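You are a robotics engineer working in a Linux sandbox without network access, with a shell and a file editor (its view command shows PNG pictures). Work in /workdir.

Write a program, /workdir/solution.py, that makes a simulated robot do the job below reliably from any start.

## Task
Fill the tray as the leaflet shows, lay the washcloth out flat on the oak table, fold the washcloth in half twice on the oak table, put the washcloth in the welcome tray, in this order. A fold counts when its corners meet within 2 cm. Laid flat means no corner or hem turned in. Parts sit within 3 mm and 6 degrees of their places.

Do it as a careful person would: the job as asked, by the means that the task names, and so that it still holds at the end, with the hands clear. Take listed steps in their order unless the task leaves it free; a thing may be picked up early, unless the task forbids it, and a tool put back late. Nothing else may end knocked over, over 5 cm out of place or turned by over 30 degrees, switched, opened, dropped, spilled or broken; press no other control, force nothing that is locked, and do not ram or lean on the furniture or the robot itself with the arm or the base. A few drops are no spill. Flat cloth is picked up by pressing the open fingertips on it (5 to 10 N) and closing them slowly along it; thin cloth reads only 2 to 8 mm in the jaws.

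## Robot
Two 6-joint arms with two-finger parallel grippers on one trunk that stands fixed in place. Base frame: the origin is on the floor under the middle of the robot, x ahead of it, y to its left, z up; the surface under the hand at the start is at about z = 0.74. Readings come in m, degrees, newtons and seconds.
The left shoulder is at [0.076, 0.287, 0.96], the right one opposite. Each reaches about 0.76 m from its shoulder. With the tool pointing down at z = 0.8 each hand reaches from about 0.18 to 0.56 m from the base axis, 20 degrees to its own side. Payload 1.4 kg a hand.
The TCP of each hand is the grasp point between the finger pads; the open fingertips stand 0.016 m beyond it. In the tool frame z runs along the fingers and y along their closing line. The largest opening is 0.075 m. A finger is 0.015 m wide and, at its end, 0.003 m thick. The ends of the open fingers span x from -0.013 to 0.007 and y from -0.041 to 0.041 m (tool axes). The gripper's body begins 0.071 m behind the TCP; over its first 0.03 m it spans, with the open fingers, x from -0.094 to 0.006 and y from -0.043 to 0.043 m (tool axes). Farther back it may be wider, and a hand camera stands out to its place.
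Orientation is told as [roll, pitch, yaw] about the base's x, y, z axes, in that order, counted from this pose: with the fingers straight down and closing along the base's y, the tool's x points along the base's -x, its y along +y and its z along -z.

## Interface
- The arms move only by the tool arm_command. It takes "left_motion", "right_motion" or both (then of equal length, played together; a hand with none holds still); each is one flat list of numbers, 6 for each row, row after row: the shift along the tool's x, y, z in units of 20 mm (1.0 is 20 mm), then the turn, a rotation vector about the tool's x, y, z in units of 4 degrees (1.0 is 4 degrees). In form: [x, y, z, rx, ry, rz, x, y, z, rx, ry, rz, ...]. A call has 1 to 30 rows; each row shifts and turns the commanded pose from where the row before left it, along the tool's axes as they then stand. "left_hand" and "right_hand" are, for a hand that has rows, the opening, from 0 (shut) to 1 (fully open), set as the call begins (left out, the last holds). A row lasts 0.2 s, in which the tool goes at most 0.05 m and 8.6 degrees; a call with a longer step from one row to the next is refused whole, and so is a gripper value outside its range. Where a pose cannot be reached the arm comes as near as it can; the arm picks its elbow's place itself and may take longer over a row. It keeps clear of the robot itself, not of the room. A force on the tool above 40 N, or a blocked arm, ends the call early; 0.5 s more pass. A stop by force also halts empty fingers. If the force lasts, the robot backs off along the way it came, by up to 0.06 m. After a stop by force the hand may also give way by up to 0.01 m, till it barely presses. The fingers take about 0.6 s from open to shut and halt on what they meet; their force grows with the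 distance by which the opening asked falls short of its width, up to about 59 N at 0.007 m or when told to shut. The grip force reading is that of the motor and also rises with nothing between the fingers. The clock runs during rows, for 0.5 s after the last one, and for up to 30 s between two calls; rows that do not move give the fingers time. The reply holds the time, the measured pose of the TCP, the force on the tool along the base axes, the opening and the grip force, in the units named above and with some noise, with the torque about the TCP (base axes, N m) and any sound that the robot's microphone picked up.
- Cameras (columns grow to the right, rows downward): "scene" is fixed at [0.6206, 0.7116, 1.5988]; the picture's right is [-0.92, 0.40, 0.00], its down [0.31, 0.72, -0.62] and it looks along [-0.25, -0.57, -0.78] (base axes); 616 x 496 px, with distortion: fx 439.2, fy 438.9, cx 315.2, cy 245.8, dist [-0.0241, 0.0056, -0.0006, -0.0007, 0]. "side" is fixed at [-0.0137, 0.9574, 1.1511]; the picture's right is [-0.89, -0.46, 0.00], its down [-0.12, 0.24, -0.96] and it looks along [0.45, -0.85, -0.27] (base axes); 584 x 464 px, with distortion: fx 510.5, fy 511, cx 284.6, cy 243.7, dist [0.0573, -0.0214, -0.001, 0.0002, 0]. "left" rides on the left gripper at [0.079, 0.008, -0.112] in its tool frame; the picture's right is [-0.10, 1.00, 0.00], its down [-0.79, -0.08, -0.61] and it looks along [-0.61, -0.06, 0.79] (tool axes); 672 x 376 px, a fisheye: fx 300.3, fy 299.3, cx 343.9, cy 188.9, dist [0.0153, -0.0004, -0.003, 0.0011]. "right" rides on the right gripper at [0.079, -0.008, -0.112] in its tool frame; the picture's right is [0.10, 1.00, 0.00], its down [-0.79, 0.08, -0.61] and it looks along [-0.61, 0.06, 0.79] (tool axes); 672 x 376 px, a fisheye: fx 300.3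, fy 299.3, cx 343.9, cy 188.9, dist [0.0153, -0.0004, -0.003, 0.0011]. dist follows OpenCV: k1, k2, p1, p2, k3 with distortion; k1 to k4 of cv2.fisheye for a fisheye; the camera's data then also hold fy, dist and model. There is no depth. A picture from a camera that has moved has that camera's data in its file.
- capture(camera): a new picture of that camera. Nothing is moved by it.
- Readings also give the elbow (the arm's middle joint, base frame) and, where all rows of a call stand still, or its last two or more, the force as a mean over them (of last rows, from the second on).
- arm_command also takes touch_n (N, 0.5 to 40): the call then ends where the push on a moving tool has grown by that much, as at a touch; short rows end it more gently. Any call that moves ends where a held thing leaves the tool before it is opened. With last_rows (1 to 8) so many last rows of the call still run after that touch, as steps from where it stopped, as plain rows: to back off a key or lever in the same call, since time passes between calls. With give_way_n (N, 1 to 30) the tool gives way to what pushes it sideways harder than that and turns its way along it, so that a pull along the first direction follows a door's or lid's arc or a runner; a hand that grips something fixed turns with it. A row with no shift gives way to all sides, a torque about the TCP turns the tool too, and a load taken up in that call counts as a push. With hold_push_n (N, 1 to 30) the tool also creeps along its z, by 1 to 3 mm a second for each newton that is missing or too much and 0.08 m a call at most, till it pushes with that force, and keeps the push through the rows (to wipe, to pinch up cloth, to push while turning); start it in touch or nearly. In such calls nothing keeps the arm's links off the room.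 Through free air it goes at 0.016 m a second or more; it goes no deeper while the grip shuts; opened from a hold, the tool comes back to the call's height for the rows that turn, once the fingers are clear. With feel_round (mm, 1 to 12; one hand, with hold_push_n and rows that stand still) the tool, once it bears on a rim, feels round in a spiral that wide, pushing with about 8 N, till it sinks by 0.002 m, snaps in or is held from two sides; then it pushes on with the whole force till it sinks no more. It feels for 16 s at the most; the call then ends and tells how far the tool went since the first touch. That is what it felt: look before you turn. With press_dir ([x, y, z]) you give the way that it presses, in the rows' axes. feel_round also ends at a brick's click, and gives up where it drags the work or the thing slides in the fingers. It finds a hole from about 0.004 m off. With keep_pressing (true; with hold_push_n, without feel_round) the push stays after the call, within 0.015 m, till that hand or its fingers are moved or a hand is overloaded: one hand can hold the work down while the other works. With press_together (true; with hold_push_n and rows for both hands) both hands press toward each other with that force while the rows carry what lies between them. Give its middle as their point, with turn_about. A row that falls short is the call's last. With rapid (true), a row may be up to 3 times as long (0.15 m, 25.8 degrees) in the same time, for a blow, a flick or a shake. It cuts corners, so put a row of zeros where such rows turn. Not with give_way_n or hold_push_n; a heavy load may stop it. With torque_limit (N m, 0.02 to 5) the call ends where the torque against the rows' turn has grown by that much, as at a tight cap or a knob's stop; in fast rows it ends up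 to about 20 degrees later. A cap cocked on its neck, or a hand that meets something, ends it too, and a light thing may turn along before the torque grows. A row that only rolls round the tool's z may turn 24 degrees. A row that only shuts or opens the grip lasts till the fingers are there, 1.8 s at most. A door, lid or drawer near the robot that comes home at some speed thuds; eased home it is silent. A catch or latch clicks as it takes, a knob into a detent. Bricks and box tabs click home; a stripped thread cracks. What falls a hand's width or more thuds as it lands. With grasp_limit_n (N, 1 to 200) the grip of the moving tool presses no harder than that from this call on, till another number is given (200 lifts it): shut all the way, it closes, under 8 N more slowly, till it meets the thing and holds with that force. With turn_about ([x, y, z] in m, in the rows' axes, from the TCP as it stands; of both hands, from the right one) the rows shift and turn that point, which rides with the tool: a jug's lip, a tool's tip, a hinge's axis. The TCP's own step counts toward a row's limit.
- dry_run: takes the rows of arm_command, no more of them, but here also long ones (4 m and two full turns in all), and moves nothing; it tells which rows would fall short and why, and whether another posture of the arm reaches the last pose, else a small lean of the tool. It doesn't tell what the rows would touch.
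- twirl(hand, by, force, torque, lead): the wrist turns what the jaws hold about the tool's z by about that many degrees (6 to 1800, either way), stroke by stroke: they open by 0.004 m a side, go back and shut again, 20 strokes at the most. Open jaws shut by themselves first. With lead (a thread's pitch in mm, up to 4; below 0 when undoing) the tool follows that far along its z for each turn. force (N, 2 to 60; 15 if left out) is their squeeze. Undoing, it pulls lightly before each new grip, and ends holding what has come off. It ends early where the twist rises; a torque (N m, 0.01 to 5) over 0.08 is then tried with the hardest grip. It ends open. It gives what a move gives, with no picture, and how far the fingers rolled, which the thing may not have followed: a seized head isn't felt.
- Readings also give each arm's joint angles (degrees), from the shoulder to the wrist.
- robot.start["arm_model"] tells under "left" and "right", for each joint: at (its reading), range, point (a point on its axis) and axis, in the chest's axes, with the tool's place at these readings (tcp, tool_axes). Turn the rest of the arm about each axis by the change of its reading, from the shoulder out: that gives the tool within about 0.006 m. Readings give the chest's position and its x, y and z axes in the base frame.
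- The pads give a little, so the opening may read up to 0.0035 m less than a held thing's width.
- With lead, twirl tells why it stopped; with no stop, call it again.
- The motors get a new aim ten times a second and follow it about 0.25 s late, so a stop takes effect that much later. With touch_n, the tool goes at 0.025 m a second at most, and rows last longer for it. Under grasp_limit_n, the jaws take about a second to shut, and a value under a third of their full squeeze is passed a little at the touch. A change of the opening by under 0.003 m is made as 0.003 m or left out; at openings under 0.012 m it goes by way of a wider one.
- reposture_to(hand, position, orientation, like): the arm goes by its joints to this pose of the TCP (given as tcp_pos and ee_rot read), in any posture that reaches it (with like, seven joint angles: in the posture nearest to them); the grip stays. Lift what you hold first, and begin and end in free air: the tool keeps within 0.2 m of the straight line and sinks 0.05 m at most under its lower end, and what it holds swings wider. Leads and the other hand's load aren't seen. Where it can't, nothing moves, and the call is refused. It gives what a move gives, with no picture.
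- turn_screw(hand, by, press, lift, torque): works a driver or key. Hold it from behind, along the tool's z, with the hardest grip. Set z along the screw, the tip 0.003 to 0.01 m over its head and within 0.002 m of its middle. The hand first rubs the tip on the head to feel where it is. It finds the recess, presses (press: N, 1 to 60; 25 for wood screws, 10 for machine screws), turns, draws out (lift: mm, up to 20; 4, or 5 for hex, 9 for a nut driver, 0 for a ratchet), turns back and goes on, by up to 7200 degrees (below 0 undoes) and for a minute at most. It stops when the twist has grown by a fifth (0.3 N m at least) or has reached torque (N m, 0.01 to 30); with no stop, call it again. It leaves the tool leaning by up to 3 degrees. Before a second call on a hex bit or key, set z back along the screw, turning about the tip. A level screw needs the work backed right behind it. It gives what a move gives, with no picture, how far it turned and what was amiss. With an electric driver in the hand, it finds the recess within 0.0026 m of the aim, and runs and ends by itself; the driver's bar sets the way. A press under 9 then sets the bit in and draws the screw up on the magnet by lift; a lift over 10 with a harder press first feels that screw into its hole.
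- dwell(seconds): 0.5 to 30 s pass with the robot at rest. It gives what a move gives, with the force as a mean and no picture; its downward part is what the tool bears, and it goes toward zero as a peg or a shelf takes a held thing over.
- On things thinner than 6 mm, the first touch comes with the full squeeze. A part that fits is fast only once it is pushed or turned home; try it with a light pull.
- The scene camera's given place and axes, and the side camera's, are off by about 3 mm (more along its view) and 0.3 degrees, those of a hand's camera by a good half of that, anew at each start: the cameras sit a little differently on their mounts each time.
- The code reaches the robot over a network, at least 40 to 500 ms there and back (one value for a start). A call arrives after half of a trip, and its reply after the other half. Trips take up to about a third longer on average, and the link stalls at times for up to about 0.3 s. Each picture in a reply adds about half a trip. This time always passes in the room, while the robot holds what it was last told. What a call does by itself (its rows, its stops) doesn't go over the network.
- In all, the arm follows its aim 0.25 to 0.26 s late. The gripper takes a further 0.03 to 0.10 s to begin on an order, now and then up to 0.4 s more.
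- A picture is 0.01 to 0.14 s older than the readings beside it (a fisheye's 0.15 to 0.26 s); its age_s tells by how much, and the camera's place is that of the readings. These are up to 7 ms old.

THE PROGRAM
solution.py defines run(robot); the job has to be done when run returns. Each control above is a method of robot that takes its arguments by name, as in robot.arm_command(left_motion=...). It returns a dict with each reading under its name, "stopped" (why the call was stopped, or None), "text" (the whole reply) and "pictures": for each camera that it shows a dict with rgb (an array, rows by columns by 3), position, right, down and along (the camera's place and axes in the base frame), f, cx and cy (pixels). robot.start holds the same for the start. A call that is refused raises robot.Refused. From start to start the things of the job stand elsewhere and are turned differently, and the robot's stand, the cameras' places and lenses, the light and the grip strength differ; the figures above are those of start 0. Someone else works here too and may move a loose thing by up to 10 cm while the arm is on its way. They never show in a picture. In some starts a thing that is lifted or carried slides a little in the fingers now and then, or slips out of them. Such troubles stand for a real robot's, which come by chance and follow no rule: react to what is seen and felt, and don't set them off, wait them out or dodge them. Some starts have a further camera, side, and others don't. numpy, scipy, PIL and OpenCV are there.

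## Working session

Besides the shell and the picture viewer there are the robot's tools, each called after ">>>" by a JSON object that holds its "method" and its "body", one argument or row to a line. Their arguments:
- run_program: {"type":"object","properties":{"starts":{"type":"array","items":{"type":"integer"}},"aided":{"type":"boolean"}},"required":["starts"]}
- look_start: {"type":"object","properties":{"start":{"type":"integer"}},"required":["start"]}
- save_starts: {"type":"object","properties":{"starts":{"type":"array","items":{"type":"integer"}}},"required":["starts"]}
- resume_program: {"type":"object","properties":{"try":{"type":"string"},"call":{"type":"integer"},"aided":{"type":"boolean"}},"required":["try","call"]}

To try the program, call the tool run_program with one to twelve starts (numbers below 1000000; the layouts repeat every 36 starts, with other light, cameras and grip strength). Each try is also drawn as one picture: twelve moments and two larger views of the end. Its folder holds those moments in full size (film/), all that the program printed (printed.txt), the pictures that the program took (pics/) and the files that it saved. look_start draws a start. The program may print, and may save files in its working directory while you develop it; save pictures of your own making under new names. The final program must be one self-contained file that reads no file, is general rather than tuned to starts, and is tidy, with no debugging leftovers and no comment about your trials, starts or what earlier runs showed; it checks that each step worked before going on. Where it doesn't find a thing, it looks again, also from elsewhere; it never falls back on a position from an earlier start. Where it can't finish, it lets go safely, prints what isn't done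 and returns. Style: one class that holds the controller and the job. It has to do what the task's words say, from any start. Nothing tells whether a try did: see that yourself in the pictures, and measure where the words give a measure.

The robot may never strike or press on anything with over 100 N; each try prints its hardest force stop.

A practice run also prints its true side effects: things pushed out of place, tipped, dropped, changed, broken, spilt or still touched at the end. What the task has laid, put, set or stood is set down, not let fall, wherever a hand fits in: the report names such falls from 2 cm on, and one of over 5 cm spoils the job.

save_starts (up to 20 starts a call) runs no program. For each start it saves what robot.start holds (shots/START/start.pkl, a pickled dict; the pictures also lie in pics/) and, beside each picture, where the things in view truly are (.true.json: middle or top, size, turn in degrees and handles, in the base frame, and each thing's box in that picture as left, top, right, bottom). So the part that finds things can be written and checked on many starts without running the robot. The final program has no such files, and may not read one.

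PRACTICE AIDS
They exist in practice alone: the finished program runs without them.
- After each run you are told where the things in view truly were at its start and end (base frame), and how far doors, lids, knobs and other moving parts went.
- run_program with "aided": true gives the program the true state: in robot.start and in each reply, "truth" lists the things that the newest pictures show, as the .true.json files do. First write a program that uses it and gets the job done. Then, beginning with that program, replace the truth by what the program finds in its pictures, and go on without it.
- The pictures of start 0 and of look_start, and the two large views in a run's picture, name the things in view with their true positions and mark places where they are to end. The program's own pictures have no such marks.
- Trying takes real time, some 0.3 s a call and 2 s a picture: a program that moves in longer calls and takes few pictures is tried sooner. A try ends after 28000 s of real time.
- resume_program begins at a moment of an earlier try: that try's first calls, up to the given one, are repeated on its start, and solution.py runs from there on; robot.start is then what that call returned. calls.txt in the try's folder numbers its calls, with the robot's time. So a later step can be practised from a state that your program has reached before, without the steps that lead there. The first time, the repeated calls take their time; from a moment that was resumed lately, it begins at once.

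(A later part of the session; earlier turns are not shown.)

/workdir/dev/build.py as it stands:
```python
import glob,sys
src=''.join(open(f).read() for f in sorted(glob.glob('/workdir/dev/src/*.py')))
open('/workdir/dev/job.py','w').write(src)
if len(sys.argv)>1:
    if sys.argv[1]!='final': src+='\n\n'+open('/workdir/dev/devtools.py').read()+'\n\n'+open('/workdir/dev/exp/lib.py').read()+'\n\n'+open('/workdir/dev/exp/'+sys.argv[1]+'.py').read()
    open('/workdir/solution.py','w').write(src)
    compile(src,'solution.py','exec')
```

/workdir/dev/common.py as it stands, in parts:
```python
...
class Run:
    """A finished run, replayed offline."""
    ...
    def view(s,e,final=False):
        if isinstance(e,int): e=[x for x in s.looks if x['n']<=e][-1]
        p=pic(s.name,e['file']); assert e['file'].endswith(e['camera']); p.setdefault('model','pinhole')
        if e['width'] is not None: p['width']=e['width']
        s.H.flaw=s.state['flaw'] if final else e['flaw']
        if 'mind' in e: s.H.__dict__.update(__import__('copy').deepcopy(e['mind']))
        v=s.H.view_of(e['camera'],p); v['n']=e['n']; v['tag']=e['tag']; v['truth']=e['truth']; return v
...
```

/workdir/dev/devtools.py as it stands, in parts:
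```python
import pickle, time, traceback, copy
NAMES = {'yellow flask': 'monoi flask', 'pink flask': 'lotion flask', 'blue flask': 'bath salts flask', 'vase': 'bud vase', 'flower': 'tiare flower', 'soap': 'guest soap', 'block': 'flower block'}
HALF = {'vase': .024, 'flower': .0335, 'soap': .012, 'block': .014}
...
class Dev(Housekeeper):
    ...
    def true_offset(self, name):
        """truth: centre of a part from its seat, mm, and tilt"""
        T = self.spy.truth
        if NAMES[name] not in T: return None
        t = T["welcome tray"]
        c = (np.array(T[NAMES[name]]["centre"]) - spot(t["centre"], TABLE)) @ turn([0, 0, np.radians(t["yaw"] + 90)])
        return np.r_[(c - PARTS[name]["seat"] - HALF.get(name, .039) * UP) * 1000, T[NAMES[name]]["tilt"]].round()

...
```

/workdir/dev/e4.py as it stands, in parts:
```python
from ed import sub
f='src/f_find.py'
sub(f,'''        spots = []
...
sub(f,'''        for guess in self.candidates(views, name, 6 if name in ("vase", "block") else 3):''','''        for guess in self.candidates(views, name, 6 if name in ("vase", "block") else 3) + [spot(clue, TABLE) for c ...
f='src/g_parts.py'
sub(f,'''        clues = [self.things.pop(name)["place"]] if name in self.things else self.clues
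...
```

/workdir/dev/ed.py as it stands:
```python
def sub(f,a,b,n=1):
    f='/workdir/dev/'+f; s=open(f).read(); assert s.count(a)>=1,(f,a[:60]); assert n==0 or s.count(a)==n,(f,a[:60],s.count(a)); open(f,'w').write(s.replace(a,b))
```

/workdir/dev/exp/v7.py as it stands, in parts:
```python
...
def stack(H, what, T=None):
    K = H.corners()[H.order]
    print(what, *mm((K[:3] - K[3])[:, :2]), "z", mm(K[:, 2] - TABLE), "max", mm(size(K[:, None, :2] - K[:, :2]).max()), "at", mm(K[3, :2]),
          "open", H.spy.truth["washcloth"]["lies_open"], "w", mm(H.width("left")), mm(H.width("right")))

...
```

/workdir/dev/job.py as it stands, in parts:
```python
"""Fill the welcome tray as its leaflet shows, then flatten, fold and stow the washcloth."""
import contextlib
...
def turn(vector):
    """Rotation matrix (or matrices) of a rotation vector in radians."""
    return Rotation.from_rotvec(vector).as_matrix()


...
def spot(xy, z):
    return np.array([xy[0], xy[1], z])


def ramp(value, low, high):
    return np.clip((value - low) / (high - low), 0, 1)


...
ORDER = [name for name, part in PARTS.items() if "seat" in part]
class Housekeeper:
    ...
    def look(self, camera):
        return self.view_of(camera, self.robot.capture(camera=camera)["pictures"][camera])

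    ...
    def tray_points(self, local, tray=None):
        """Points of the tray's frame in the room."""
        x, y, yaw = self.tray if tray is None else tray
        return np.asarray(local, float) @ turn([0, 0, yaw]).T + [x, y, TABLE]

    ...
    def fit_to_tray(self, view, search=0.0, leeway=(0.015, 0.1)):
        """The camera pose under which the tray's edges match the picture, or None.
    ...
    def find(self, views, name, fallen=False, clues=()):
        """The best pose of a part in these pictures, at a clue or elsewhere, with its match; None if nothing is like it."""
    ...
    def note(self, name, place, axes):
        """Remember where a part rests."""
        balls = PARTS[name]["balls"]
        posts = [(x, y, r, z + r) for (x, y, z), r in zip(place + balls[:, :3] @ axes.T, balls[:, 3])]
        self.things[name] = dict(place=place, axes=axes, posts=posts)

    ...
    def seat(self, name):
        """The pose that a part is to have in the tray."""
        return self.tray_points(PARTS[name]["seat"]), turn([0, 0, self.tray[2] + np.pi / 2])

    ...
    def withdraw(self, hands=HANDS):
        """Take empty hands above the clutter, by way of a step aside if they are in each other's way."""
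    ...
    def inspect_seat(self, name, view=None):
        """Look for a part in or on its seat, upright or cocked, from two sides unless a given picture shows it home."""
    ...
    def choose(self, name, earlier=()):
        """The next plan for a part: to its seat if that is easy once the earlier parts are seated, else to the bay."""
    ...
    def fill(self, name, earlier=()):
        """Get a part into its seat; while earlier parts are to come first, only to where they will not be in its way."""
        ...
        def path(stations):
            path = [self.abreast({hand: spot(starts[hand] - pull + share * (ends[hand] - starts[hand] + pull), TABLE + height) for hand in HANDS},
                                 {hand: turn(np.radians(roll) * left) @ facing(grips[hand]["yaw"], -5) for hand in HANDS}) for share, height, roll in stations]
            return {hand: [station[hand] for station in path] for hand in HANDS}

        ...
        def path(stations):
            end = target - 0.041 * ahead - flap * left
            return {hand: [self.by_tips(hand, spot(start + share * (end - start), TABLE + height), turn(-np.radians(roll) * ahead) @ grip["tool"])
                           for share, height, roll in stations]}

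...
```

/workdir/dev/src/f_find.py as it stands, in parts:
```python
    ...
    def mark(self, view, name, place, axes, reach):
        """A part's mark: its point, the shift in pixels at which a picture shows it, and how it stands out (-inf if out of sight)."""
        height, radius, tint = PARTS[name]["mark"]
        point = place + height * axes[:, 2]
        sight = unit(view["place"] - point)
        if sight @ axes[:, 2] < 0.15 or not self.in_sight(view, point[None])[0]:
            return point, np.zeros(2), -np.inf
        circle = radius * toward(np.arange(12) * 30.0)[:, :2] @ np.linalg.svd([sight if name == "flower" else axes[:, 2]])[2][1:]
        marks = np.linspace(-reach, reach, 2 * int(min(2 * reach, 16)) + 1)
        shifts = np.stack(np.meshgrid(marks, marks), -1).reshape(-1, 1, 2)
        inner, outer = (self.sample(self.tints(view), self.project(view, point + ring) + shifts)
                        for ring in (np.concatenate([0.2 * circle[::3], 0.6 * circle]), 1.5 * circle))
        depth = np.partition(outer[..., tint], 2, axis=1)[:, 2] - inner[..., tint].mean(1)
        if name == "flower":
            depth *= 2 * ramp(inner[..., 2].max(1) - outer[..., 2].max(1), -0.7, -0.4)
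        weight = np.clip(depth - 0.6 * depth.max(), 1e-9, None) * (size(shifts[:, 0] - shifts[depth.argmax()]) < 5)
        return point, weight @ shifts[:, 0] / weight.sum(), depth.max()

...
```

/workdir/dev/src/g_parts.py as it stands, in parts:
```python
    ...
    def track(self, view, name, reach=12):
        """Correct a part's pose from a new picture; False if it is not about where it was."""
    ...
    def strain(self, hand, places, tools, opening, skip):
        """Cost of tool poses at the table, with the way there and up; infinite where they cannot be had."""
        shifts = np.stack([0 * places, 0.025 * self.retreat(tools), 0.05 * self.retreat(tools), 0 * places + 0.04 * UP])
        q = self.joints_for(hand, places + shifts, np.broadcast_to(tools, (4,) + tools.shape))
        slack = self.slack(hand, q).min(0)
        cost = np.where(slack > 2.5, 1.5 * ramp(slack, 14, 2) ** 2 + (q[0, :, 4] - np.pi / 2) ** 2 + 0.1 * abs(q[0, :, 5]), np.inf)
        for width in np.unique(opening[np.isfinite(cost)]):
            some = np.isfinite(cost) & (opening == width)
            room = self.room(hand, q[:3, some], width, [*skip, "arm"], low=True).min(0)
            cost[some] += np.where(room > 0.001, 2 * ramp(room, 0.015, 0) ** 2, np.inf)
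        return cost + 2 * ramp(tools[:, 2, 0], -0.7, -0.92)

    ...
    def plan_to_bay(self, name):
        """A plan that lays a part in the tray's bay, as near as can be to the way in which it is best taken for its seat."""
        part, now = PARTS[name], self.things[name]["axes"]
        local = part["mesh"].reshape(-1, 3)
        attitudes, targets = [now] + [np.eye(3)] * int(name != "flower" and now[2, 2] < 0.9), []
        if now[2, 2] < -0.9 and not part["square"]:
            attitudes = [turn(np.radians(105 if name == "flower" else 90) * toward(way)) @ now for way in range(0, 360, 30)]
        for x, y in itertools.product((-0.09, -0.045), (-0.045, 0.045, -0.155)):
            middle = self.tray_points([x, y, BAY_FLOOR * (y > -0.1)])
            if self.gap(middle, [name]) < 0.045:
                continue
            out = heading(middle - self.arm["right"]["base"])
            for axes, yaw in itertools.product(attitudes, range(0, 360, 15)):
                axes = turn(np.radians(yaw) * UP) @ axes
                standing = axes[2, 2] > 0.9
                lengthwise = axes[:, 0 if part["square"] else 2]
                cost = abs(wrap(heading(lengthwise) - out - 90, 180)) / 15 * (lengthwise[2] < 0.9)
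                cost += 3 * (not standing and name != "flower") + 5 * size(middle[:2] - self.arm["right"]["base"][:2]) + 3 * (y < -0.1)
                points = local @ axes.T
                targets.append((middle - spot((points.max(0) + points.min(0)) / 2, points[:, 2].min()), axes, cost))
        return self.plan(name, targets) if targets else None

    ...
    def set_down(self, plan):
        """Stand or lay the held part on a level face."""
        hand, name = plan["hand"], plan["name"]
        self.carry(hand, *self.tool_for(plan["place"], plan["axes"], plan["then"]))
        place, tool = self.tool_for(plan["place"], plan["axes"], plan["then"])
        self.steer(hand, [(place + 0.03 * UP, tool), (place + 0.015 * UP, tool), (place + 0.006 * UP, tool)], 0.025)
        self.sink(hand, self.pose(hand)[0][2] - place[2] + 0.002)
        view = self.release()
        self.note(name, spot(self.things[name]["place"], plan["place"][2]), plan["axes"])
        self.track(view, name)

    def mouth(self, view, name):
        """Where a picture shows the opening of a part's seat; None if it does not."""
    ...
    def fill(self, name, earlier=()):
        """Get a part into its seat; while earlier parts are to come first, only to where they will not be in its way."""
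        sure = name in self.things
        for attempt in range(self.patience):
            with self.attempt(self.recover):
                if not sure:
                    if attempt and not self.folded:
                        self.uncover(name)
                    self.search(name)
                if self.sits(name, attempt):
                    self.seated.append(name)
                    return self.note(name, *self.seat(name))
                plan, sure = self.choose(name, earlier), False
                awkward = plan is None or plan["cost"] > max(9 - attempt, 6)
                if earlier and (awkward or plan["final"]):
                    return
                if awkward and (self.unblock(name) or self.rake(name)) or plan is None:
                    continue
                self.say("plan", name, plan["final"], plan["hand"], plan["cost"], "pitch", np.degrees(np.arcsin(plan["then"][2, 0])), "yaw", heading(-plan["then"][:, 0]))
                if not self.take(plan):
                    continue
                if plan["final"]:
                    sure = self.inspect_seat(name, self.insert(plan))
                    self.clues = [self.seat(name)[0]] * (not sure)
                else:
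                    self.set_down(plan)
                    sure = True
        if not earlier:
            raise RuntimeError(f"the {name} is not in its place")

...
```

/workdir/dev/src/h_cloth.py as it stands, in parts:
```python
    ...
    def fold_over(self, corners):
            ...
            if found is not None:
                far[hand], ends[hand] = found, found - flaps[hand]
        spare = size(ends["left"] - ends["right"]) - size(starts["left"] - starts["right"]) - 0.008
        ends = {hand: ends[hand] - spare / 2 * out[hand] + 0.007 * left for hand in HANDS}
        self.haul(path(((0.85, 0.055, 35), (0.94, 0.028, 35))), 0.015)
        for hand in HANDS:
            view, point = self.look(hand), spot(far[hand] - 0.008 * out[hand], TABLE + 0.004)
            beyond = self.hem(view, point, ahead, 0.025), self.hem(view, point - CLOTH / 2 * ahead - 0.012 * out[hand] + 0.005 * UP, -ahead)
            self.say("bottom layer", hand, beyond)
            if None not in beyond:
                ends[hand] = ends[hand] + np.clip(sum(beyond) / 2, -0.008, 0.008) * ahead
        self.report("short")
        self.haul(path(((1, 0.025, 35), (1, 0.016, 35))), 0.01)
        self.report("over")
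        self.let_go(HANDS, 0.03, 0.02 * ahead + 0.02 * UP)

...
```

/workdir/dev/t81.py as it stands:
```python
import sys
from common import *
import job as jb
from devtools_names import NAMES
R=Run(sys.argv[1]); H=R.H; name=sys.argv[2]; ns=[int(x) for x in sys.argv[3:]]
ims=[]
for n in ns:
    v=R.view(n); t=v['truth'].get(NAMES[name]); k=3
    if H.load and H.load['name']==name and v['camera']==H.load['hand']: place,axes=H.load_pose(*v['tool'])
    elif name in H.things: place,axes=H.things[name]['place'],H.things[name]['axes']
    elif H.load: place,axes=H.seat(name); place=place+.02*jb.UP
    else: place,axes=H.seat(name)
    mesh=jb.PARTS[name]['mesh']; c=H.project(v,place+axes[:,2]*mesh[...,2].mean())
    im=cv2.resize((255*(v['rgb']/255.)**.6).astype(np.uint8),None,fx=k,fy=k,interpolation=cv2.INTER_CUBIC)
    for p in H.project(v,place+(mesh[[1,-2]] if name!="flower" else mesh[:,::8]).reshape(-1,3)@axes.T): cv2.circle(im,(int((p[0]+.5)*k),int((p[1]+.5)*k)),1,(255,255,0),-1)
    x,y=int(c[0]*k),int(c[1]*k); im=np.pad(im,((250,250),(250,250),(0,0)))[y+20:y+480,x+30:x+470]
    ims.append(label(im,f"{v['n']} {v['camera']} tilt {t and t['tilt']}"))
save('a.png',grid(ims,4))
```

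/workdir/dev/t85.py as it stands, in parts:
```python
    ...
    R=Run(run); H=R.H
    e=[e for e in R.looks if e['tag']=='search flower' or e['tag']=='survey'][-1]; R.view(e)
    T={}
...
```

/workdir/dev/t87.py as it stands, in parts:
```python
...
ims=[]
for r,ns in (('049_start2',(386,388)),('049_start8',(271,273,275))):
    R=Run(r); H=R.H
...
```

```bash
cd /workdir/dev; cat > t88.py <<'E'
import sys,re
from common import *
import job as jb
from multiprocessing import Pool
def one(d):
    out=[]; R=None
    for l in open(d+'/notes.txt'):
        m=re.match(r'\[(\d+) t=\d+\] inspect flower (\S+) \[(.*)\] (\S+)',l)
        if not m or float(m[2])<.3: continue
        R=R or Run(os.path.basename(d)); H=R.H
        n=int(m[1]); T={}
        for e in R.log:
            if e['n']<=n: T.update(e.get('truth') or {})
        views=[]
        for e in [e for e in R.looks if e['n']<=n][::-1][:5]:
            v=len(views)<2 and H.fit_to_tray(R.view(e),2)
            views+=[v]*bool(v)
        it=iter(views); H.observe=lambda *a,**k: next(it,None); fit=H.fit_to_tray; H.fit_to_tray=lambda v,*a:v
        got=[]; H.say=lambda *a: got.append(a)
        ok=H.inspect_seat('flower'); del H.fit_to_tray
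        g=got[-1]
        out.append((round(float(g[4]),1),T['tiare flower']['tilt'],f"{float(m[4]):.1f} z{g[3][2]:.0f} m{g[2]:.2f}{'' if ok else ' NO'}"))
    return out
ds=[d for d in sorted(sum([glob.glob(f'/workdir/runs/{a}_*') for a in sys.argv[1].split(',')],[])) if os.path.exists(d+'/log.pkl')]
with Pool(2) as p: rows=sorted(sum(p.map(one,ds),[]))
for r in rows: print(*r,end=' | ')
E
python3 t88.py 046,047,048,049; cat > t89.py <<'E'
import sys
from common import *
import job as jb
for r in ('049_start2','049_start8'):
    R=Run(r); H=R.H; groups=[]; cur=[]
    for e in R.looks:
        if e['tag']=='search flower' and e['camera'] in jb.HANDS:
            if cur and e['n']-cur[-1]['n']>2: groups.append(cur); cur=[]
            cur.append(e)
    groups.append(cur)
    for g in groups:
        T={}
        for e in R.log:
            if e['n']<=g[-1]['n']: T.update(e.get('truth') or {})
        t=T['tiare flower']; views=[R.view(e) for e in g[-2:]]; H.things.pop('flower',None)
        tr=T['welcome tray']; c=H.tray_points((np.array(t['centre'])-jb.spot(tr['centre'],.74))@jb.turn([0,0,np.radians(tr['yaw']+90)]))
        p,a,m=H.find(views,'flower',True,[c]); H.note('flower',p,a)
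        plan=H.choose('flower')
        print(r,[e['n'] for e in g],((p+.0335*a[:,2]-c)*1000).round(),'tilt',round(np.degrees(np.arccos(a[2,2]))),t['tilt'],round(m,2),plan and (plan['final'],round(plan['cost'],1)))
E
echo; python3 t89.py
```

```text
0.3 0 0.3 z-0 m0.94 | 0.3 0 0.3 z-0 m0.94 | 0.3 0 0.3 z0 m0.68 | 0.3 0 0.3 z0 m0.72 | 0.4 0 0.3 z0 m0.96 | 0.4 0 0.4 z0 m0.97 | 0.4 0 0.5 z-0 m0.89 | 0.4 0 2.3 z0 m0.85 | 0.5 0 0.3 z0 m0.90 | 0.5 0 0.4 z-0 m0.92 | 0.5 0 0.4 z0 m0.79 | 0.5 0 0.5 z-0 m0.90 | 0.5 0 0.5 z-0 m0.92 | 0.5 0 0.5 z-0 m0.93 | 0.5 0 0.5 z0 m0.85 | 0.5 0 0.5 z0 m0.97 | 0.6 0 0.4 z0 m0.58 | 0.6 0 0.5 z-0 m0.91 | 0.6 0 0.6 z0 m0.92 | 0.6 0 0.6 z1 m0.93 | 0.6 0 0.7 z1 m0.97 | 0.6 0 1.8 z-0 m0.97 | 0.7 0 0.7 z-0 m0.92 | 0.7 0 0.9 z0 m0.70 | 0.8 0 0.4 z-0 m0.92 | 0.8 0 0.8 z0 m0.93 | 0.8 0 1.1 z0 m0.90 | 0.9 0 0.9 z0 m0.85 | 0.9 0 0.9 z0 m0.91 | 0.9 0 0.9 z0 m0.92 | 0.9 0 0.9 z0 m0.94 | 1.0 0 1.0 z0 m0.48 | 1.0 0 1.0 z0 m0.95 | 1.0 0 1.6 z-0 m0.98 | 1.0 0 4.5 z-0 m0.88 | 1.1 0 1.1 z-0 m0.97 | 1.1 0 1.1 z-0 m0.97 | 1.1 0 1.1 z1 m0.89 | 1.1 0 1.2 z0 m0.94 | 1.2 0 1.2 z-0 m0.92 | 1.3 0 1.3 z-0 m0.96 | 1.3 0 1.3 z-0 m0.97 | 1.3 0 1.3 z0 m0.90 | 1.4 0 1.4 z-0 m0.98 | 1.5 0 1.5 z0 m0.84 | 1.5 3 1.5 z0 m0.95 | 2.0 0 1.9 z0 m0.96 | 2.2 1 2.2 z-0 m0.92 | 3.2 0 4.5 z-1 m0.76 | 3.3 2 3.4 z1 m0.92 | 3.5 5 3.4 z-0 m0.95 | 3.7 0 3.0 z1 m0.76 | 3.7 5 3.6 z-0 m0.94 | 4.1 7 3.9 z1 m0.79 | 4.2 6 4.2 z0 m0.83 | 4.4 6 4.3 z-0 m0.91 | 4.4 6 4.4 z-0 m0.96 | 4.7 4 4.7 z0 m0.52 | 4.7 5 4.7 z0 m0.95 | 4.7 6 4.7 z1 m0.96 | 4.8 6 4.6 z-0 m0.95 | 4.8 6 4.7 z-0 m0.96 | 4.9 5 4.7 z-0 m0.59 | 4.9 5 5.2 z0 m0.89 | 5.0 6 5.0 z0 m0.93 | 5.1 6 4.9 z-0 m0.93 | 5.3 7 5.3 z0 m0.95 | 5.4 5 5.1 z0 m0.96 | 5.5 7 5.4 z-0 m0.90 | 5.6 7 5.5 z-0 m0.93 | 5.7 7 5.7 z0 m0.95 | 6.1 6 6.1 z0 m0.93 | 6.3 7 6.3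 z0 m0.94 | 6.3 7 6.3 z0 m0.96 | 6.3 7 6.6 z0 m0.96 | 6.6 7 6.6 z0 m0.95 | 11.0 47 9.7 z0 m0.17 NO | 
049_start2 [426, 428, 430, 432, 434, 436] [ 31. -45. -22.] tilt 75 180 0.86 (False, np.float64(2.1))
049_start2 [440, 442] [ 2. -1. -4.] tilt 180 180 0.65 None
049_start2 [447, 449, 451] [ 1. -3. -4.] tilt 180 180 0.81 None
049_start2 [456, 458, 460] [ 1. -2.  0.] tilt 180 180 0.73 None
049_start2 [465, 467, 469] [ -1. -17.  -4.] tilt 180 180 0.95 None
049_start2 [474, 476, 478] [ 1. -4. -3.] tilt 180 180 0.88 None
049_start2 [483, 485, 487] [ 0. -3.  1.] tilt 0 180 0.63 (True, np.float64(0.9))
049_start8 [324, 326, 328, 330, 332] [ 2.  1. -5.] tilt 180 180 0.93 None
049_start8 [337, 339, 341] [ 2. -2. -3.] tilt 180 180 0.85 NoneTraceback (most recent call last):
  File "/workdir/dev/t89.py", line 17, in <module>
    p,a,m=H.find(views,'flower',True,[c]); H.note('flower',p,a)
    ^^^^^
TypeError: cannot unpack non-iterable NoneType object
```

```bash
cd /workdir/dev; python3 - <<'E'
from ed import sub
sub('src/g_parts.py','''        local = part["mesh"].reshape(-1, 3)
''','''        local = np.concatenate([part["mesh"].reshape(-1, 3)] + [part["crown"]] * (name == "flower"))
''')
sub('src/g_parts.py','''np.radians(105 if name == "flower" else 90)''','''np.radians(72 if name == "flower" else 90)''')
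sub('src/g_parts.py','''        """Stand or lay the held part on a level face."""''','''        """Stand or lay the held part on a level face; False if it is not seen to stay as it was put."""''')
sub('src/g_parts.py','''        self.track(view, name)

    def mouth''','''        return self.track(view, name) and not -0.9 < plan["axes"][2, 2] < -0.1

    def mouth''')
sub('src/g_parts.py','''                    self.set_down(plan)
                    sure = True
''','''                    sure = self.set_down(plan)
''')
E
python3 build.py all; sed -i "s/p,a,m=H.find(views,'flower',True,\[c\]); H.note/f=H.find(views,'flower',True,[c])\n        if not f: continue\n        p,a,m=f; H.note/; s/plan and (plan\['final'\],round(plan\['cost'\],1))/plan and (plan['final'],round(float(plan['cost']),1)),[round(float(H.mark(v,'flower',p,a,3)[2]),2) for v in views]/" t89.py; python3 t89.py; python3 t81.py 049_start2 flower 434 436 485 487; grep -h -A1 "lay\|load 1" ../runs/04[89]_*/notes.txt | grep -c "track.*False"; cat go.sh; cat exp/parts.py
```

```text
049_start2 [426, 428, 430, 432, 434, 436] [ 31. -45. -22.] tilt 75 180 0.86 (False, 2.1) [-inf, -inf]
049_start2 [440, 442] [ 2. -1. -4.] tilt 180 180 0.65 (False, 1.9) [-inf, -inf]
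049_start2 [447, 449, 451] [ 1. -3. -4.] tilt 180 180 0.81 (False, 1.9) [-inf, -inf]
049_start2 [456, 458, 460] [ 1. -2.  0.] tilt 180 180 0.73 (False, 1.8) [-inf, -inf]
049_start2 [465, 467, 469] [ -1. -17.  -4.] tilt 180 180 0.95 (False, 1.8) [-inf, -inf]
049_start2 [474, 476, 478] [ 1. -4. -3.] tilt 180 180 0.88 (False, 1.9) [-inf, -inf]
049_start2 [483, 485, 487] [ 0. -3.  1.] tilt 0 180 0.63 (True, 0.9) [0.69, 0.73]
049_start8 [324, 326, 328, 330, 332] [ 2.  1. -5.] tilt 180 180 0.93 (False, 1.8) [-inf, -inf]
049_start8 [337, 339, 341] [ 2. -2. -3.] tilt 180 180 0.85 (False, 2.0) [-inf, -inf]
049_start8 [350] [325. 411. -22.] tilt 75 180 0.71 (False, 4.3) [-inf]
049_start8 [353, 355] [-2. -2. -5.] tilt 180 180 0.9 (False, 1.9) [-inf, -inf]
049_start8 [358] [360. 228. -22.] tilt 75 180 0.27 (False, 6.7) [-0.0]
049_start8 [364] [334. 430. -22.] tilt 75 180 0.3 (False, 7.6) [0.05]
1
#!/bin/bash
# go.sh EXP RUN CALL "python assignments"
cd /workdir/dev; python3 build.py $1; printf '\nRESUME = ("%s", %s)\n%s\n' "$2" "$3" "$4" >> /workdir/solution.py
def experiment(H):
    H.patience = 8
    try:
        H.fill_tray()
    finally:
        H.look("scene")
        print("parts", *[None if H.true_offset(n) is None else H.true_offset(n).astype(int) for n in ORDER], "t", round(H.now["t"]))Traceback (most recent call last):
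  File "/workdir/dev/t81.py", line 17, in <module>
    ims.append(label(im,f"{v['n']} {v['camera']} tilt {t and t['tilt']}"))
               ~~~~~^^^^^^^^^^^^^^^^^^^^^^^^^^^^^^^^^^^^^^^^^^^^^^^^^^^^^
  File "/workdir/dev/common.py", line 21, in label
    cv2.putText(im,str(s),p,cv2.FONT_HERSHEY_SIMPLEX,0.55,(0,0,0),3);cv2.putText(im,str(s),p,cv2.FONT_HERSHEY_SIMPLEX,0.55,(255,255,0),1);return im
    ~~~~~~~~~~~^^^^^^^^^^^^^^^^^^^^^^^^^^^^^^^^^^^^^^^^^^^^^^^^^^^^^
cv2.error: OpenCV(4.12.0) :-1: error: (-5:Bad argument) in function 'putText'
> Overload resolution failed:
>  - Layout of the output array img is incompatible with cv::Mat
>  - Expected Ptr<cv::UMat> for argument 'img'
```

```bash
cd /workdir/dev; python3 - <<'E'
from ed import sub
sub('src/g_parts.py','''        return self.track(view, name) and not -0.9 < plan["axes"][2, 2] < -0.1
''','''        return self.track(view, name)
''')
sub('src/f_find.py','''ramp(inner[..., 2].max(1) - outer[..., 2].max(1), -0.7, -0.4)''','''ramp(np.median(inner[..., 2], 1) - outer[..., 2].max(1), -0.7, -0.45)''')
E
python3 build.py all; python3 t89.py | sed -n '1p;7p'; python3 t88.py 048,049;  python3 rp.py 049_start2 right 432 436; cp ../v/a.png ../v/b.png; python3 rp.py 049_start2 right 483 487; python3 - <<'E'
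import cv2,numpy as np
a,b=cv2.imread('/workdir/v/b.png'),cv2.imread('/workdir/v/a.png'); cv2.imwrite('/workdir/v/a.png',np.vstack([a,b]))
E
```

```text
049_start2 [426, 428, 430, 432, 434, 436] [ 31. -45. -22.] tilt 75 180 0.86 (False, 2.1) [-inf, -inf]
049_start2 [483, 485, 487] [ 1. -4.  2.] tilt 0 180 0.62 (True, 0.9) [0.49, 0.64]
0.2 0 0.3 z-0 m0.94 | 0.3 0 0.3 z0 m0.68 | 0.3 0 0.3 z0 m0.96 | 0.3 0 0.5 z0 m0.93 | 0.4 0 0.3 z-0 m0.94 | 0.4 0 0.3 z0 m0.72 | 0.4 0 2.3 z0 m0.85 | 0.5 0 0.3 z0 m0.90 | 0.5 0 0.4 z0 m0.79 | 0.5 0 0.4 z0 m0.92 | 0.5 0 0.4 z0 m0.98 | 0.5 0 0.5 z-0 m0.90 | 0.5 0 0.5 z-0 m0.90 | 0.5 0 0.5 z-0 m0.92 | 0.5 0 0.5 z0 m0.85 | 0.6 0 0.5 z-0 m0.91 | 0.6 0 0.7 z1 m0.97 | 0.6 0 1.8 z-0 m0.97 | 0.7 0 0.6 z1 m0.93 | 0.7 0 1.1 z1 m0.89 | 0.8 0 0.4 z-0 m0.92 | 0.8 0 0.7 z0 m0.94 | 0.8 0 0.8 z0 m0.93 | 0.8 0 1.1 z0 m0.90 | 0.9 0 0.9 z0 m0.62 | 0.9 0 0.9 z0 m0.85 | 0.9 0 0.9 z0 m0.92 | 0.9 0 0.9 z0 m0.94 | 0.9 0 4.5 z-0 m0.87 | 1.0 0 1.0 z0 m0.48 | 1.1 0 1.1 z-0 m0.97 | 1.1 0 1.1 z-0 m0.97 | 1.1 0 1.2 z0 m0.94 | 1.2 0 0.9 z0 m0.93 | 1.2 0 1.2 z-0 m0.92 | 1.3 0 1.3 z-0 m0.96 | 1.3 0 1.3 z-0 m0.97 | 1.3 0 1.3 z0 m0.90 | 1.4 0 1.4 z-0 m0.98 | 1.5 3 1.5 z0 m0.95 | 2.0 0 1.9 z0 m0.96 | 2.2 1 2.2 z-0 m0.92 | 3.2 0 4.5 z-1 m0.76 | 3.3 2 3.4 z1 m0.92 | 3.5 5 3.4 z-0 m0.95 | 3.7 0 3.0 z1 m0.76 | 3.7 5 3.6 z-0 m0.94 | 4.1 7 3.9 z1 m0.79 | 4.2 5 5.2 z1 m0.89 | 4.2 6 4.2 z0 m0.83 | 4.4 6 4.4 z-0 m0.96 | 4.7 5 4.7 z0 m0.95 | 4.7 6 4.7 z1 m0.96 | 4.8 6 4.6 z-0 m0.95 | 4.8 6 4.7 z-0 m0.96 | 5.4 5 5.1 z0 m0.96 | 5.4 6 5.0 z0 m0.91 | 5.4 7 5.7 z0 m0.95 | 5.6 7 5.5 z-0 m0.93 | 6.1 6 6.1 z0 m0.93 | 6.3 7 6.3 z0 m0.94 | 6.3 7 6.3 z0 m0.96 | 6.6 7 6.6 z0 m0.95 | 11.0 47 9.7 z0 m0.17 NO | 
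```

View /workdir/v/a.png

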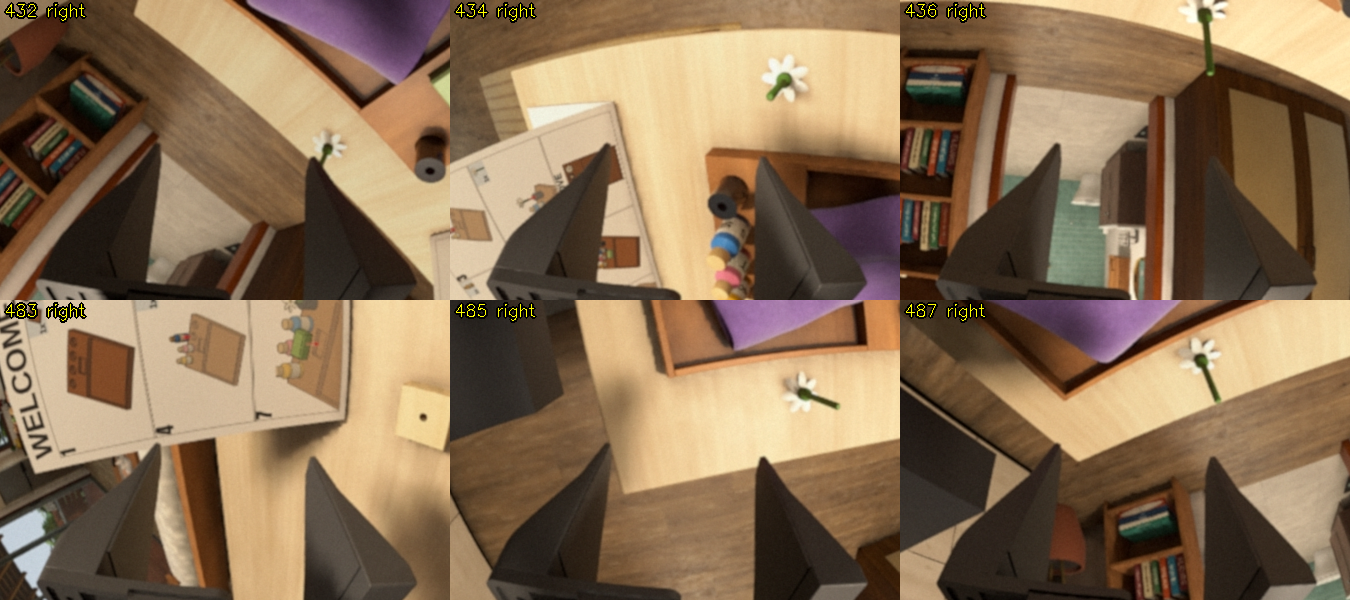

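```bash
cd /workdir/dev; cat > exp/flw.py <<'E'
def experiment(H):
    H.patience = 6
    H.things.pop("flower", None)
    H.clues = [H.seat("flower")[0]]
    H.withdraw()
    try:
        H.fill("flower")
    finally:
        H.look("scene")
        print("parts", *[None if H.true_offset(n) is None else H.true_offset(n).astype(int) for n in ORDER], "t", round(H.now["t"]))
E
./go.sh flw 049_start8 325 ""; sed -n 320,326p ../runs/049_start8/calls.txt | cut -c1-100
```

```text
320 488.8 s arm_command
321 490.3 s arm_command
322 490.4 s capture
323 493.1 s arm_command
324 493.2 s capture
325 497.1 s arm_command
326 497.3 s capture
```

>>> {"method": "resume_program", "body": {
  "try": "049_start8",
  "call": 325,
  "aided": true
}}

```text
start 8: the program ran to its end; ended at 681 s after 91 calls; force stops 0; side effects: none; picture: runs/050_start8/film.png
truly, at the start (base frame, m): monoi flask middle [0.472, -0.442, 0.779], turned 16.0 degrees; lotion flask middle [0.346, -0.471, 0.779], turned 74.0 degrees; bath salts flask middle [0.276, -0.444, 0.779], turned -56.0 degrees; guest soap middle [0.658, -0.44, 0.752], turned -83.0 degrees; bud vase middle [0.571, -0.329, 0.764], turned -10.0 degrees; tiare flower middle [0.508, -0.021, 0.751], turned -173.0 degrees; washcloth middle [0.312, -0.011, 0.76], its own corners [[0.323, 0.085, 0.743], [0.355, -0.013, 0.743], [0.377, -0.137, 0.771], [0.192, 0.027, 0.743]], 35% lying open; oak table top [0.525, 0.275, 0.74], turned -90.0 degrees; welcome tray top [0.333, -0.275, 0.746], turned -90.0 degrees; flower block middle [0.575, -0.045, 0.754], turned -90.0 degrees; welcome tray middle [0.38, -0.275, 0.751], turned -90.0 degrees
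truly, at the end (base frame, m): monoi flask middle [0.501, -0.205, 0.785], turned 46.0 degrees; lotion flask middle [0.501, -0.251, 0.785], turned 102.0 degrees; bath salts flask middle [0.503, -0.298, 0.785], turned 6.0 degrees; guest soap middle [0.658, -0.44, 0.752], turned -83.0 degrees; bud vase middle [0.503, -0.344, 0.77], turned -12.0 degrees; tiare flower middle [0.503, -0.343, 0.791], turned -86.0 degrees; washcloth middle [0.312, -0.011, 0.76], its own corners [[0.323, 0.085, 0.743], [0.355, -0.013, 0.743], [0.378, -0.138, 0.77], [0.191, 0.026, 0.743]], 35% lying open; oak table top [0.525, 0.275, 0.74], turned -90.0 degrees; welcome tray top [0.333, -0.276, 0.746], turned -90.0 degrees; welcome tray middle [0.38, -0.276, 0.751], turned -90.0 degrees; orange t-shirt middle [0.412, 0.499, 0.766], its own corners (two of the hem, then the upper outer ends) [[0.43, 0.491, 0.741], [0.396, 0.55, 0.741], [0.374, 0.586, 0.745], [0.479, 0.426, 0.741]], the middle of its top edge [0.412, 0.614, 0.741], 24% lying open; leaflet middle [0.739, -0.177, 0.873], turned -92.0 degrees; flower block middle [0.575, -0.045, 0.754], turned -90.0 degrees
parts [-1  1  0  0] [-1  2  0  0] [1 2 0 0] [1 2 0 0] [1 3 0 0] [ 203 -164  -12    0] t 680
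cpu 45 MB 2110 t 679.5 calls 416
```

```bash
cd /workdir/dev; python3 - <<'E'
from ed import sub
sub('src/g_parts.py','''        shifts = np.stack([0 * places, 0.025''','''        if len(places) > 20000:
            return np.concatenate([self.strain(hand, *half, skip) for half in zip(*(np.array_split(rows, 2) for rows in (places, tools, opening)))])
        shifts = np.stack([0 * places, 0.025''')
E
python3 fs2.py 049; python3 fs1.py 049 | cut -c1-100; for s in 0 1 2 7 9 11 12 13 14 15 16; do echo -n "$s: spreads $(grep -c '] spread' ../runs/049_start$s/notes.txt) tumbles $(grep -c '] tumble' ../runs/049_start$s/notes.txt) fold1 $(grep -c '] fold1' ../runs/049_start$s/notes.txt) fold2 $(grep -c '] fold2' ../runs/049_start$s/notes.txt) trouble $(grep -c 'TROUBLE' ../runs/049_start$s/notes.txt) | "; done
```

```text
   NR-FR | tip-FR(flat) | held FR-tip  NR-tip w | found-FL | over tip-FL roll pitch | final FR-tip NR-tip | FL moved | FR-FL NR-FL NL-FL
  0  -4   5 | -61  30  1 |  51 -24 -13  50 -20  9 8.4 | -18   5 | -60 -19 25 -43   9 |  80  35  73  50 |   0   0 |  20  16 ,  13  31 ,  10   1
  1   5  -1 | -39  19  1 |  33  -3  5  36  -2 21 7.4 |  11  -6 | -30 -37  8 -38  27 |  47  26  50  42 |   4   3 |  13 -13 ,  16   3 ,  -0  -2
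 11  12   9 | -19  28 -3 |  13 -14 -6  35  -2 17 5.0 |  17  -2 | -17 -25 23 -39  26 |  18  22  28  32 |   0   0 |   1  -3 ,  11   7 ,  23   2
 12  -1   8 | -49  24  1 |  37 -22 -8  45  -4 20 6.2 | -18  -1 | -59 -27 20 -45   2 |  60  23  56  32 |   0   0 |   0  -4 ,  -3   5 ,  -2   3
 13  -2   5 | -45  28 -4 |  27 -29 -1  35 -22 17 8.4 |   5   5 | -36 -21 16 -41  18 |  46  19  45  32 |   0   1 |  10  -3 ,   9  10 ,   3   4
 14  13  11 | -37  28  1 |  20 -22 -3  40 -16  3 6.3 |   0  10 | -40 -15 20 -44   5 |  38  22  45  35 |  -0   1 |  -2   6 ,   6  19 ,   2   8
 15   6  10 | -28  24  4 |  16 -19 -2  31 -14 14 7.5 |  -5   1 | -42 -29 22 -34  31 |  39  26  42  34 |   0   1 |  -3  -4 ,  -1   4 ,   0   4
 16   9  17 | -45  26  1 |  27 -19 -1  43 -20  2 6.1 | -16   4 | -54 -23 19 -36  29 |  41  29  50  36 |   0   0 | -13   5 ,  -4  13 ,  -3   9
  2   5   8 | -37  33 -1 |  27 -22  9  37 -14 23 7.7 |  -3   7 | -45 -23 14 -32  35 |  32  23  34  33 |   0   0 | -13  -0 , -11   9 ,  -1   6
  7   5   8 | -24  27  1 |  22 -10 -4  25 -16 12 7.4 |   3   1 | -32 -30 20 -37  31 |  21  24  25  38 |   0   0 | -11  -6 ,  -7   8 ,   3   3
  9  16  17 | -49  34  2 |  28 -32 -12  58 -23 -3 6.7 | -34  10 | -74 -20 26 -39  23 |  69  24  81  34 |   0   0 |  -6   4 ,   7  14 ,   1  11
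mean   6   9 | -39  27 |  27 -20 |  40 -14 |  -5   3 | -45 -25 |  44  25 |  48  36 |   0   1 |  -0  -0 |   3  11 |   3   4
sd   6   5 |  12   4 |  10   8 |   9   7 |  14   5 |  16   6 |  18   4 |  16   5 |   1   1 |  10   7 |   8   8 |   7   4
       pinch tip-corner | held corner-tip w | found-true | over tip-bottom z roll | over corner-tip 
l   0  -7 -31 -1 |  17  30 -0 3.6 | -23   5 | -53 -10 20  16 |  17  13 -5 |  59  11 |   0   0 |   6 
l   1  10 -26 -8 |   4  24  1 4.8 |  -8  -8 | -41 -12  3  14 |   5  20  0 |  38  17 |   1  -1 |  -4 
l  11  23 -24 -3 | -25  11 -9 2.4 |  -4   0 | -23 -17 16  15 | -29   5  2 |  46  18 |   0   0 |  23 
l  12   3 -24 -2 |   9  20  1 3.4 | -12   1 | -40 -10 13  17 |   8  13 -3 |  37  11 |  -1  -0 |  -2 
l  13  22 -16 -3 |  -9  16  1 4.9 |   6   2 | -29  -8  8  16 |  -9  13 -4 |  25  11 |   1  -0 |  -5 
l  14  13 -16 -1 |   2  15 -2 3.6 |  -3   5 | -36  -5 13  14 |   1  15 -2 |  34  14 |  -0   1 |  -2 
l  15  14 -19 -1 |  -4  17  2 4.9 |  -1  -0 | -33 -11 14  16 |  -4  21 -1 |  33  17 |   1  -1 |  -1 
l  16   6 -26 -2 |   4  25 -4 4.4 | -12  -5 | -47 -14 11  17 |   2  22 -3 |  43  23 |  -1  -1 |  -3 
l   2  16 -14 -5 | -13  11  6 4.7 |   7   4 | -30 -14 11  16 | -13  16  3 |  28  20 |   2  -0 |  -4 
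l   7  22 -23 -2 | -10  21 -1 5.1 |   6  -1 | -23 -16 14  17 | -12  17 -3 |  22  19 |  -1  -0 |  -0 
l   9 -18 -49 -1 |  18  41 -7 4.3 | -35   0 | -70 -19 19  16 |  20  18 -10 |  70  30 |   0   0 |  -0
mean   9 -24 |  -1  21 |  -7   0 | -39 -12 |  -1  16 |  40  17 |   0  -0 |   1   5
sd  12   9 |  12   9 |  12   4 |  13   4 |  14   5 |  14   6 |   1   1 |   8   4
r   0   6  10 -3 |   4  -9  1 4.4 | -10   4 | -46  30 10  -5 |   5 -22  1 |  38 -25 |  -4  -1 |  -4 
r   1  16  13 -3 |  -8 -14 -0 5.6 |   3  -3 | -29  14 15  13 |  -7 -15 -1 |  34 -15 |   0   0 |   5 
r  11  16  20 -2 |  -1 -19 -2 4.9 |   4   2 | -32  30  8   5 |  -1 -20 -2 |  45 -22 |   1  -1 |  12 
r  12  17  16 -3 |  -1 -14  1 4.8 |   4  -2 | -35  23 11   1 |   0 -17 -4 |  33 -16 |  -1  -1 |  -1 
r  13  24  20  2 |  -7 -17 -0 4.9 |   2   1 | -29  26 15  -0 |  -8 -18  3 |  28 -20 |   1   1 |  -2 
r  14  15  17 -6 |  -1 -18  1 3.6 |   1   3 | -34  25 13 -14 |  -2 -17  1 |  47 -14 |   0   0 |  13 
r  15  17  17 -2 |   1 -15 -1 4.3 |   2  -2 | -31  23 18   9 |  -0 -13 -6 |  37 -13 |   0   0 |   6 
r  16   3  15 -2 |  11 -14 -1 4.1 |  -8  -1 | -39  24 16   0 |  12 -14 -1 |  47  -7 |  -1   0 |   8 
r   2  20  29  0 |  -1 -29 -1 4.9 |  -2   5 | -36  36 15   6 |  -1 -24  4 |  41 -27 |   0   0 |   5 
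r   7  15  21 -0 |  -1 -22 -2 4.5 |   3   1 | -30  26 17  13 |  -3 -19 -5 |  35 -17 |   0   0 |   5 
r   9  -2  -5 -1 |  19   2 -1 2.9 | -10  -3 | -42  28 13   0 |  17 -16  2 |  58 -11 |   0   0 |  16 
mean  13  16 |   1 -15 |  -1   0 | -35  26 |   1 -18 |  40 -17 |  -0  -0 |   6   9
sd   7   8 |   7   7 |   5   3 |   5   5 |   7   3 |   8   6 |   1   1 |   6   5
0: spreads 4 tumbles 0 fold1 4 fold2 1 trouble 7 | 1: spreads 3 tumbles 0 fold1 1 fold2 1 trouble 0 | 2: spreads 1 tumbles 0 fold1 1 fold2 1 trouble 2 | 7: spreads 2 tumbles 0 fold1 1 fold2 1 trouble 1 | 9: spreads 1 tumbles 0 fold1 1 fold2 1 trouble 1 | 11: spreads 10 tumbles 2 fold1 1 fold2 1 trouble 3 | 12: spreads 1 tumbles 0 fold1 1 fold2 1 trouble 0 | 13: spreads 2 tumbles 0 fold1 1 fold2 1 trouble 1 | 14: spreads 4 tumbles 1 fold1 1 fold2 1 trouble 0 | 15: spreads 1 tumbles 0 fold1 1 fold2 1 trouble 0 | 16: spreads 6 tumbles 1 fold1 1 fold2 1 trouble 1 | 
```

```bash
cd /workdir/dev; sed -i 's/self.say("bottom layer", hand, beyond)/self.say("bottom layer", hand, [b and round(b * 1000) for b in beyond])/' src/h_cloth.py; sed -n '/] seen/,$p' ../runs/049_start0/notes.txt | grep -v "hems\|tip again" | sed 's/np.float64//g; s/\(\.[0-9]\{4\}\)[0-9]*/\1/g' | cut -c1-150 | head -60; grep -h TROUBLE ../runs/049_*/notes.txt | sed 's/.*TROUBLE//' | cut -c1-110 | sort | uniq -c
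```

```text
[415 t=702] seen inf open 0.38 area 0.36 [[405, 245, 3], [424, 142, 3], [430, -6, 14], [272, 201, 3]]
[415 t=702] nudge [ 0.059  -0.0183  0.    ]
[422 t=721] pinched [3.6]
[431 t=742] seen inf open 0.45 area 0.4333 [[403, 245, 3], [458, 143, 3], [492, -28, 3], [267, 140, 3]]
[431 t=742] spread -1 [248. 127.  -6. -45.] [482. -22. 134.  45.]
[439 t=763] pinched [3.2, 4.0]
[443 t=772] taut 0.2628
[454 t=802] seen 0.0315 open 0.91 area 0.8937 [[548, 275, 6], [540, -23, 3], [258, -4, 13], [268, 274, 5]]
[463 t=821] smooth True
[470 t=838] seen 0.0178 open 0.97 area 0.9399 [[548, 273, 6], [539, -24, 3], [244, -13, 3], [261, 277, 4]]
[479 t=856] smooth True
[486 t=876] seen 0.0072 open 1 area 0.9805 [[561, 270, 6], [553, -28, 3], [254, -16, 3], [263, 280, 3]]
[494 t=896] pinched [0.0, 4.4]
[494 t=896] TROUBLE the fingers have not caught the washcloth
[509 t=926] fold1 [295.9981 296.0017] 0 open 1 area 0.9514 [[559, 265, 6], [534, -32, 3], [247, -15, 3], [262, 278, 3]]
[517 t=944] seen 0.0138 open 1 area 0.9581 [[559, 265, 6], [534, -32, 3], [247, -15, 3], [262, 278, 3]]
[517 t=944] spread -1 [235. 263. -41. -45.] [235. -22.  57.  60.]
[525 t=962] pinched [0.0, 4.4]
[525 t=962] TROUBLE the fingers have not caught the washcloth
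[540 t=989] seen 0.0189 open 0.96 area 0.9509 [[558, 260, 6], [524, -37, 3], [239, -8, 3], [260, 271, 3]]
[549 t=1011] smooth True
[558 t=1033] seen 0.0112 open 1 area 0.9734 [[552, 257, 6], [525, -38, 3], [233, -20, 3], [255, 270, 3]]
[566 t=1053] pinched [0.0, 5.2]
[566 t=1053] TROUBLE the fingers have not caught the washcloth
[582 t=1092] fold1 [292.3509 297.1804] 0 open 1 area 0.9484 [[542, 257, 6], [516, -40, 3], [233, -25, 4], [245, 267, 3]]
[590 t=1111] seen 0.0188 open 1 area 0.9664 [[542, 257, 6], [516, -40, 3], [233, -25, 4], [245, 267, 3]]
[590 t=1111] spread -1 [220. 251. -27. -30.] [226. -38.  45.  45.]
[598 t=1133] pinched [4.0, 4.0]
[601 t=1140] taut 0.2447
[613 t=1166] seen 0.0284 open 0.93 area 0.9042 [[542, 268, 6], [540, -30, 3], [257, -19, 12], [256, 258, 3]]
[622 t=1185] smooth True
[631 t=1212] seen 0.0160 open 0.98 area 0.9513 [[543, 265, 6], [541, -33, 3], [245, -28, 5], [254, 263, 3]]
[640 t=1234] smooth True
[649 t=1254] seen 0.0055 open 1 area 0.9876 [[558, 258, 6], [553, -40, 3], [256, -33, 5], [259, 265, 3]]
[657 t=1275] pinched [0.0, 4.0]
[657 t=1275] TROUBLE the fingers have not caught the washcloth
[671 t=1305] fold1 [295.9973 296.8059] 0 open 1 area 0.9659 [[554, 256, 6], [543, -42, 3], [253, -33, 3], [256, 259, 3]]
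[676 t=1314] seen 0.0143 open 1 area 0.9739 [[554, 256, 6], [543, -42, 3], [253, -33, 3], [256, 259, 3]]
[676 t=1314] spread -1 [230. 244. -38. -45.] [246. -42.  46.  45.]
[684 t=1335] pinched [0.0, 4.4]
[684 t=1335] TROUBLE the fingers have not caught the washcloth
[699 t=1365] seen 0.0277 open 0.94 area 0.9116 [[548, 250, 6], [521, -46, 3], [247, -33, 21], [251, 247, 3]]
[708 t=1382] smooth True
[715 t=1400] seen 0.0139 open 0.99 area 0.9624 [[542, 248, 6], [524, -47, 3], [238, -41, 5], [246, 248, 3]]
[723 t=1421] pinched [3.6, 4.4]
[724 t=1421] pinched open 0.92 area  [[526, 250, 6], [518, -48, 3], [247, -41, 9], [254, 252, 21]]
[729 t=1429] bottom layer left ((-0.0004), (-0.0014))
[730 t=1429] bottom layer right ((-0.0004), (-0.0034))
[731 t=1429] short open 0.5 area  [[526, 250, 6], [517, -48, 3], [467, -42, 24], [478, 253, 31]]
[733 t=1432] over open 0.5 area  [[526, 250, 6], [520, -46, 3], [479, -38, 14], [490, 254, 21]]
[741 t=1452] fold1 [149.3817 304.8162] 1 open 0.5 area 0.4847 [[526, 250, 5], [516, -47, 3], [512, -42, 11], [532, 251, 21]]
[747 t=1468] pinched [8.4]
[748 t=1468] pinched open 0.49 area  [[530, 236, 5], [506, -41, 5], [506, -37, 27], [536, 235, 21]]
[757 t=1487] over open 0.24 area  [[530, 236, 4], [534, 186, 36], [531, 201, 47], [538, 236, 15]]
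[764 t=1501] fold2 [157.2382 164.0361] 2 open 0.3 area 0.2761 [[530, 236, 3], [550, 251, 15], [544, 266, 3], [540, 236, 8]]
[771 t=1514] before [155.5279 161.3577] 0.3505 -4.57 open 0.3 area 0.2673 [[528, 237, 3], [548, 252, 15], [542, 267, 3], [538, 237, 8]]
[778 t=1534] pinched [12.8]
[779 t=1534] pinched left -5 0.0903 0.3271 open 0.24 area  [[520, 227, 3], [537, 244, 15], [530, 258, 3], [530, 228, 8]]
[781 t=1542] in [ 0. -1. -1.] open 0.23 area  [[387, -102, 9], [404, -84, 25], [396, -71, 25], [397, -102, 14]]
[791 t=1563] stowed [160.6938 162.8401] -0.0002 2.479 open 0.29 area 0.2771 [[391, -96, 9], [409, -80, 23], [400, -69, 26], [401, -97, 14]]
      6  the fingers have not caught the washcloth
      1  the hands cannot get down to the washcloth
      1  the right arm was stopped: stopped in row 4 (right hand): the held thing left the tool; the commanded pose is
      1  the right arm was stopped: stopped in row 7 (right hand): the held thing left the tool; the commanded pose is
      5  the soap and its place are not to be made out
      1  the vase and its place are not to be made out
      1  the washcloth is no longer held as it was: stopped in row 8 (left hand): the held thing left the tool; the co
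```

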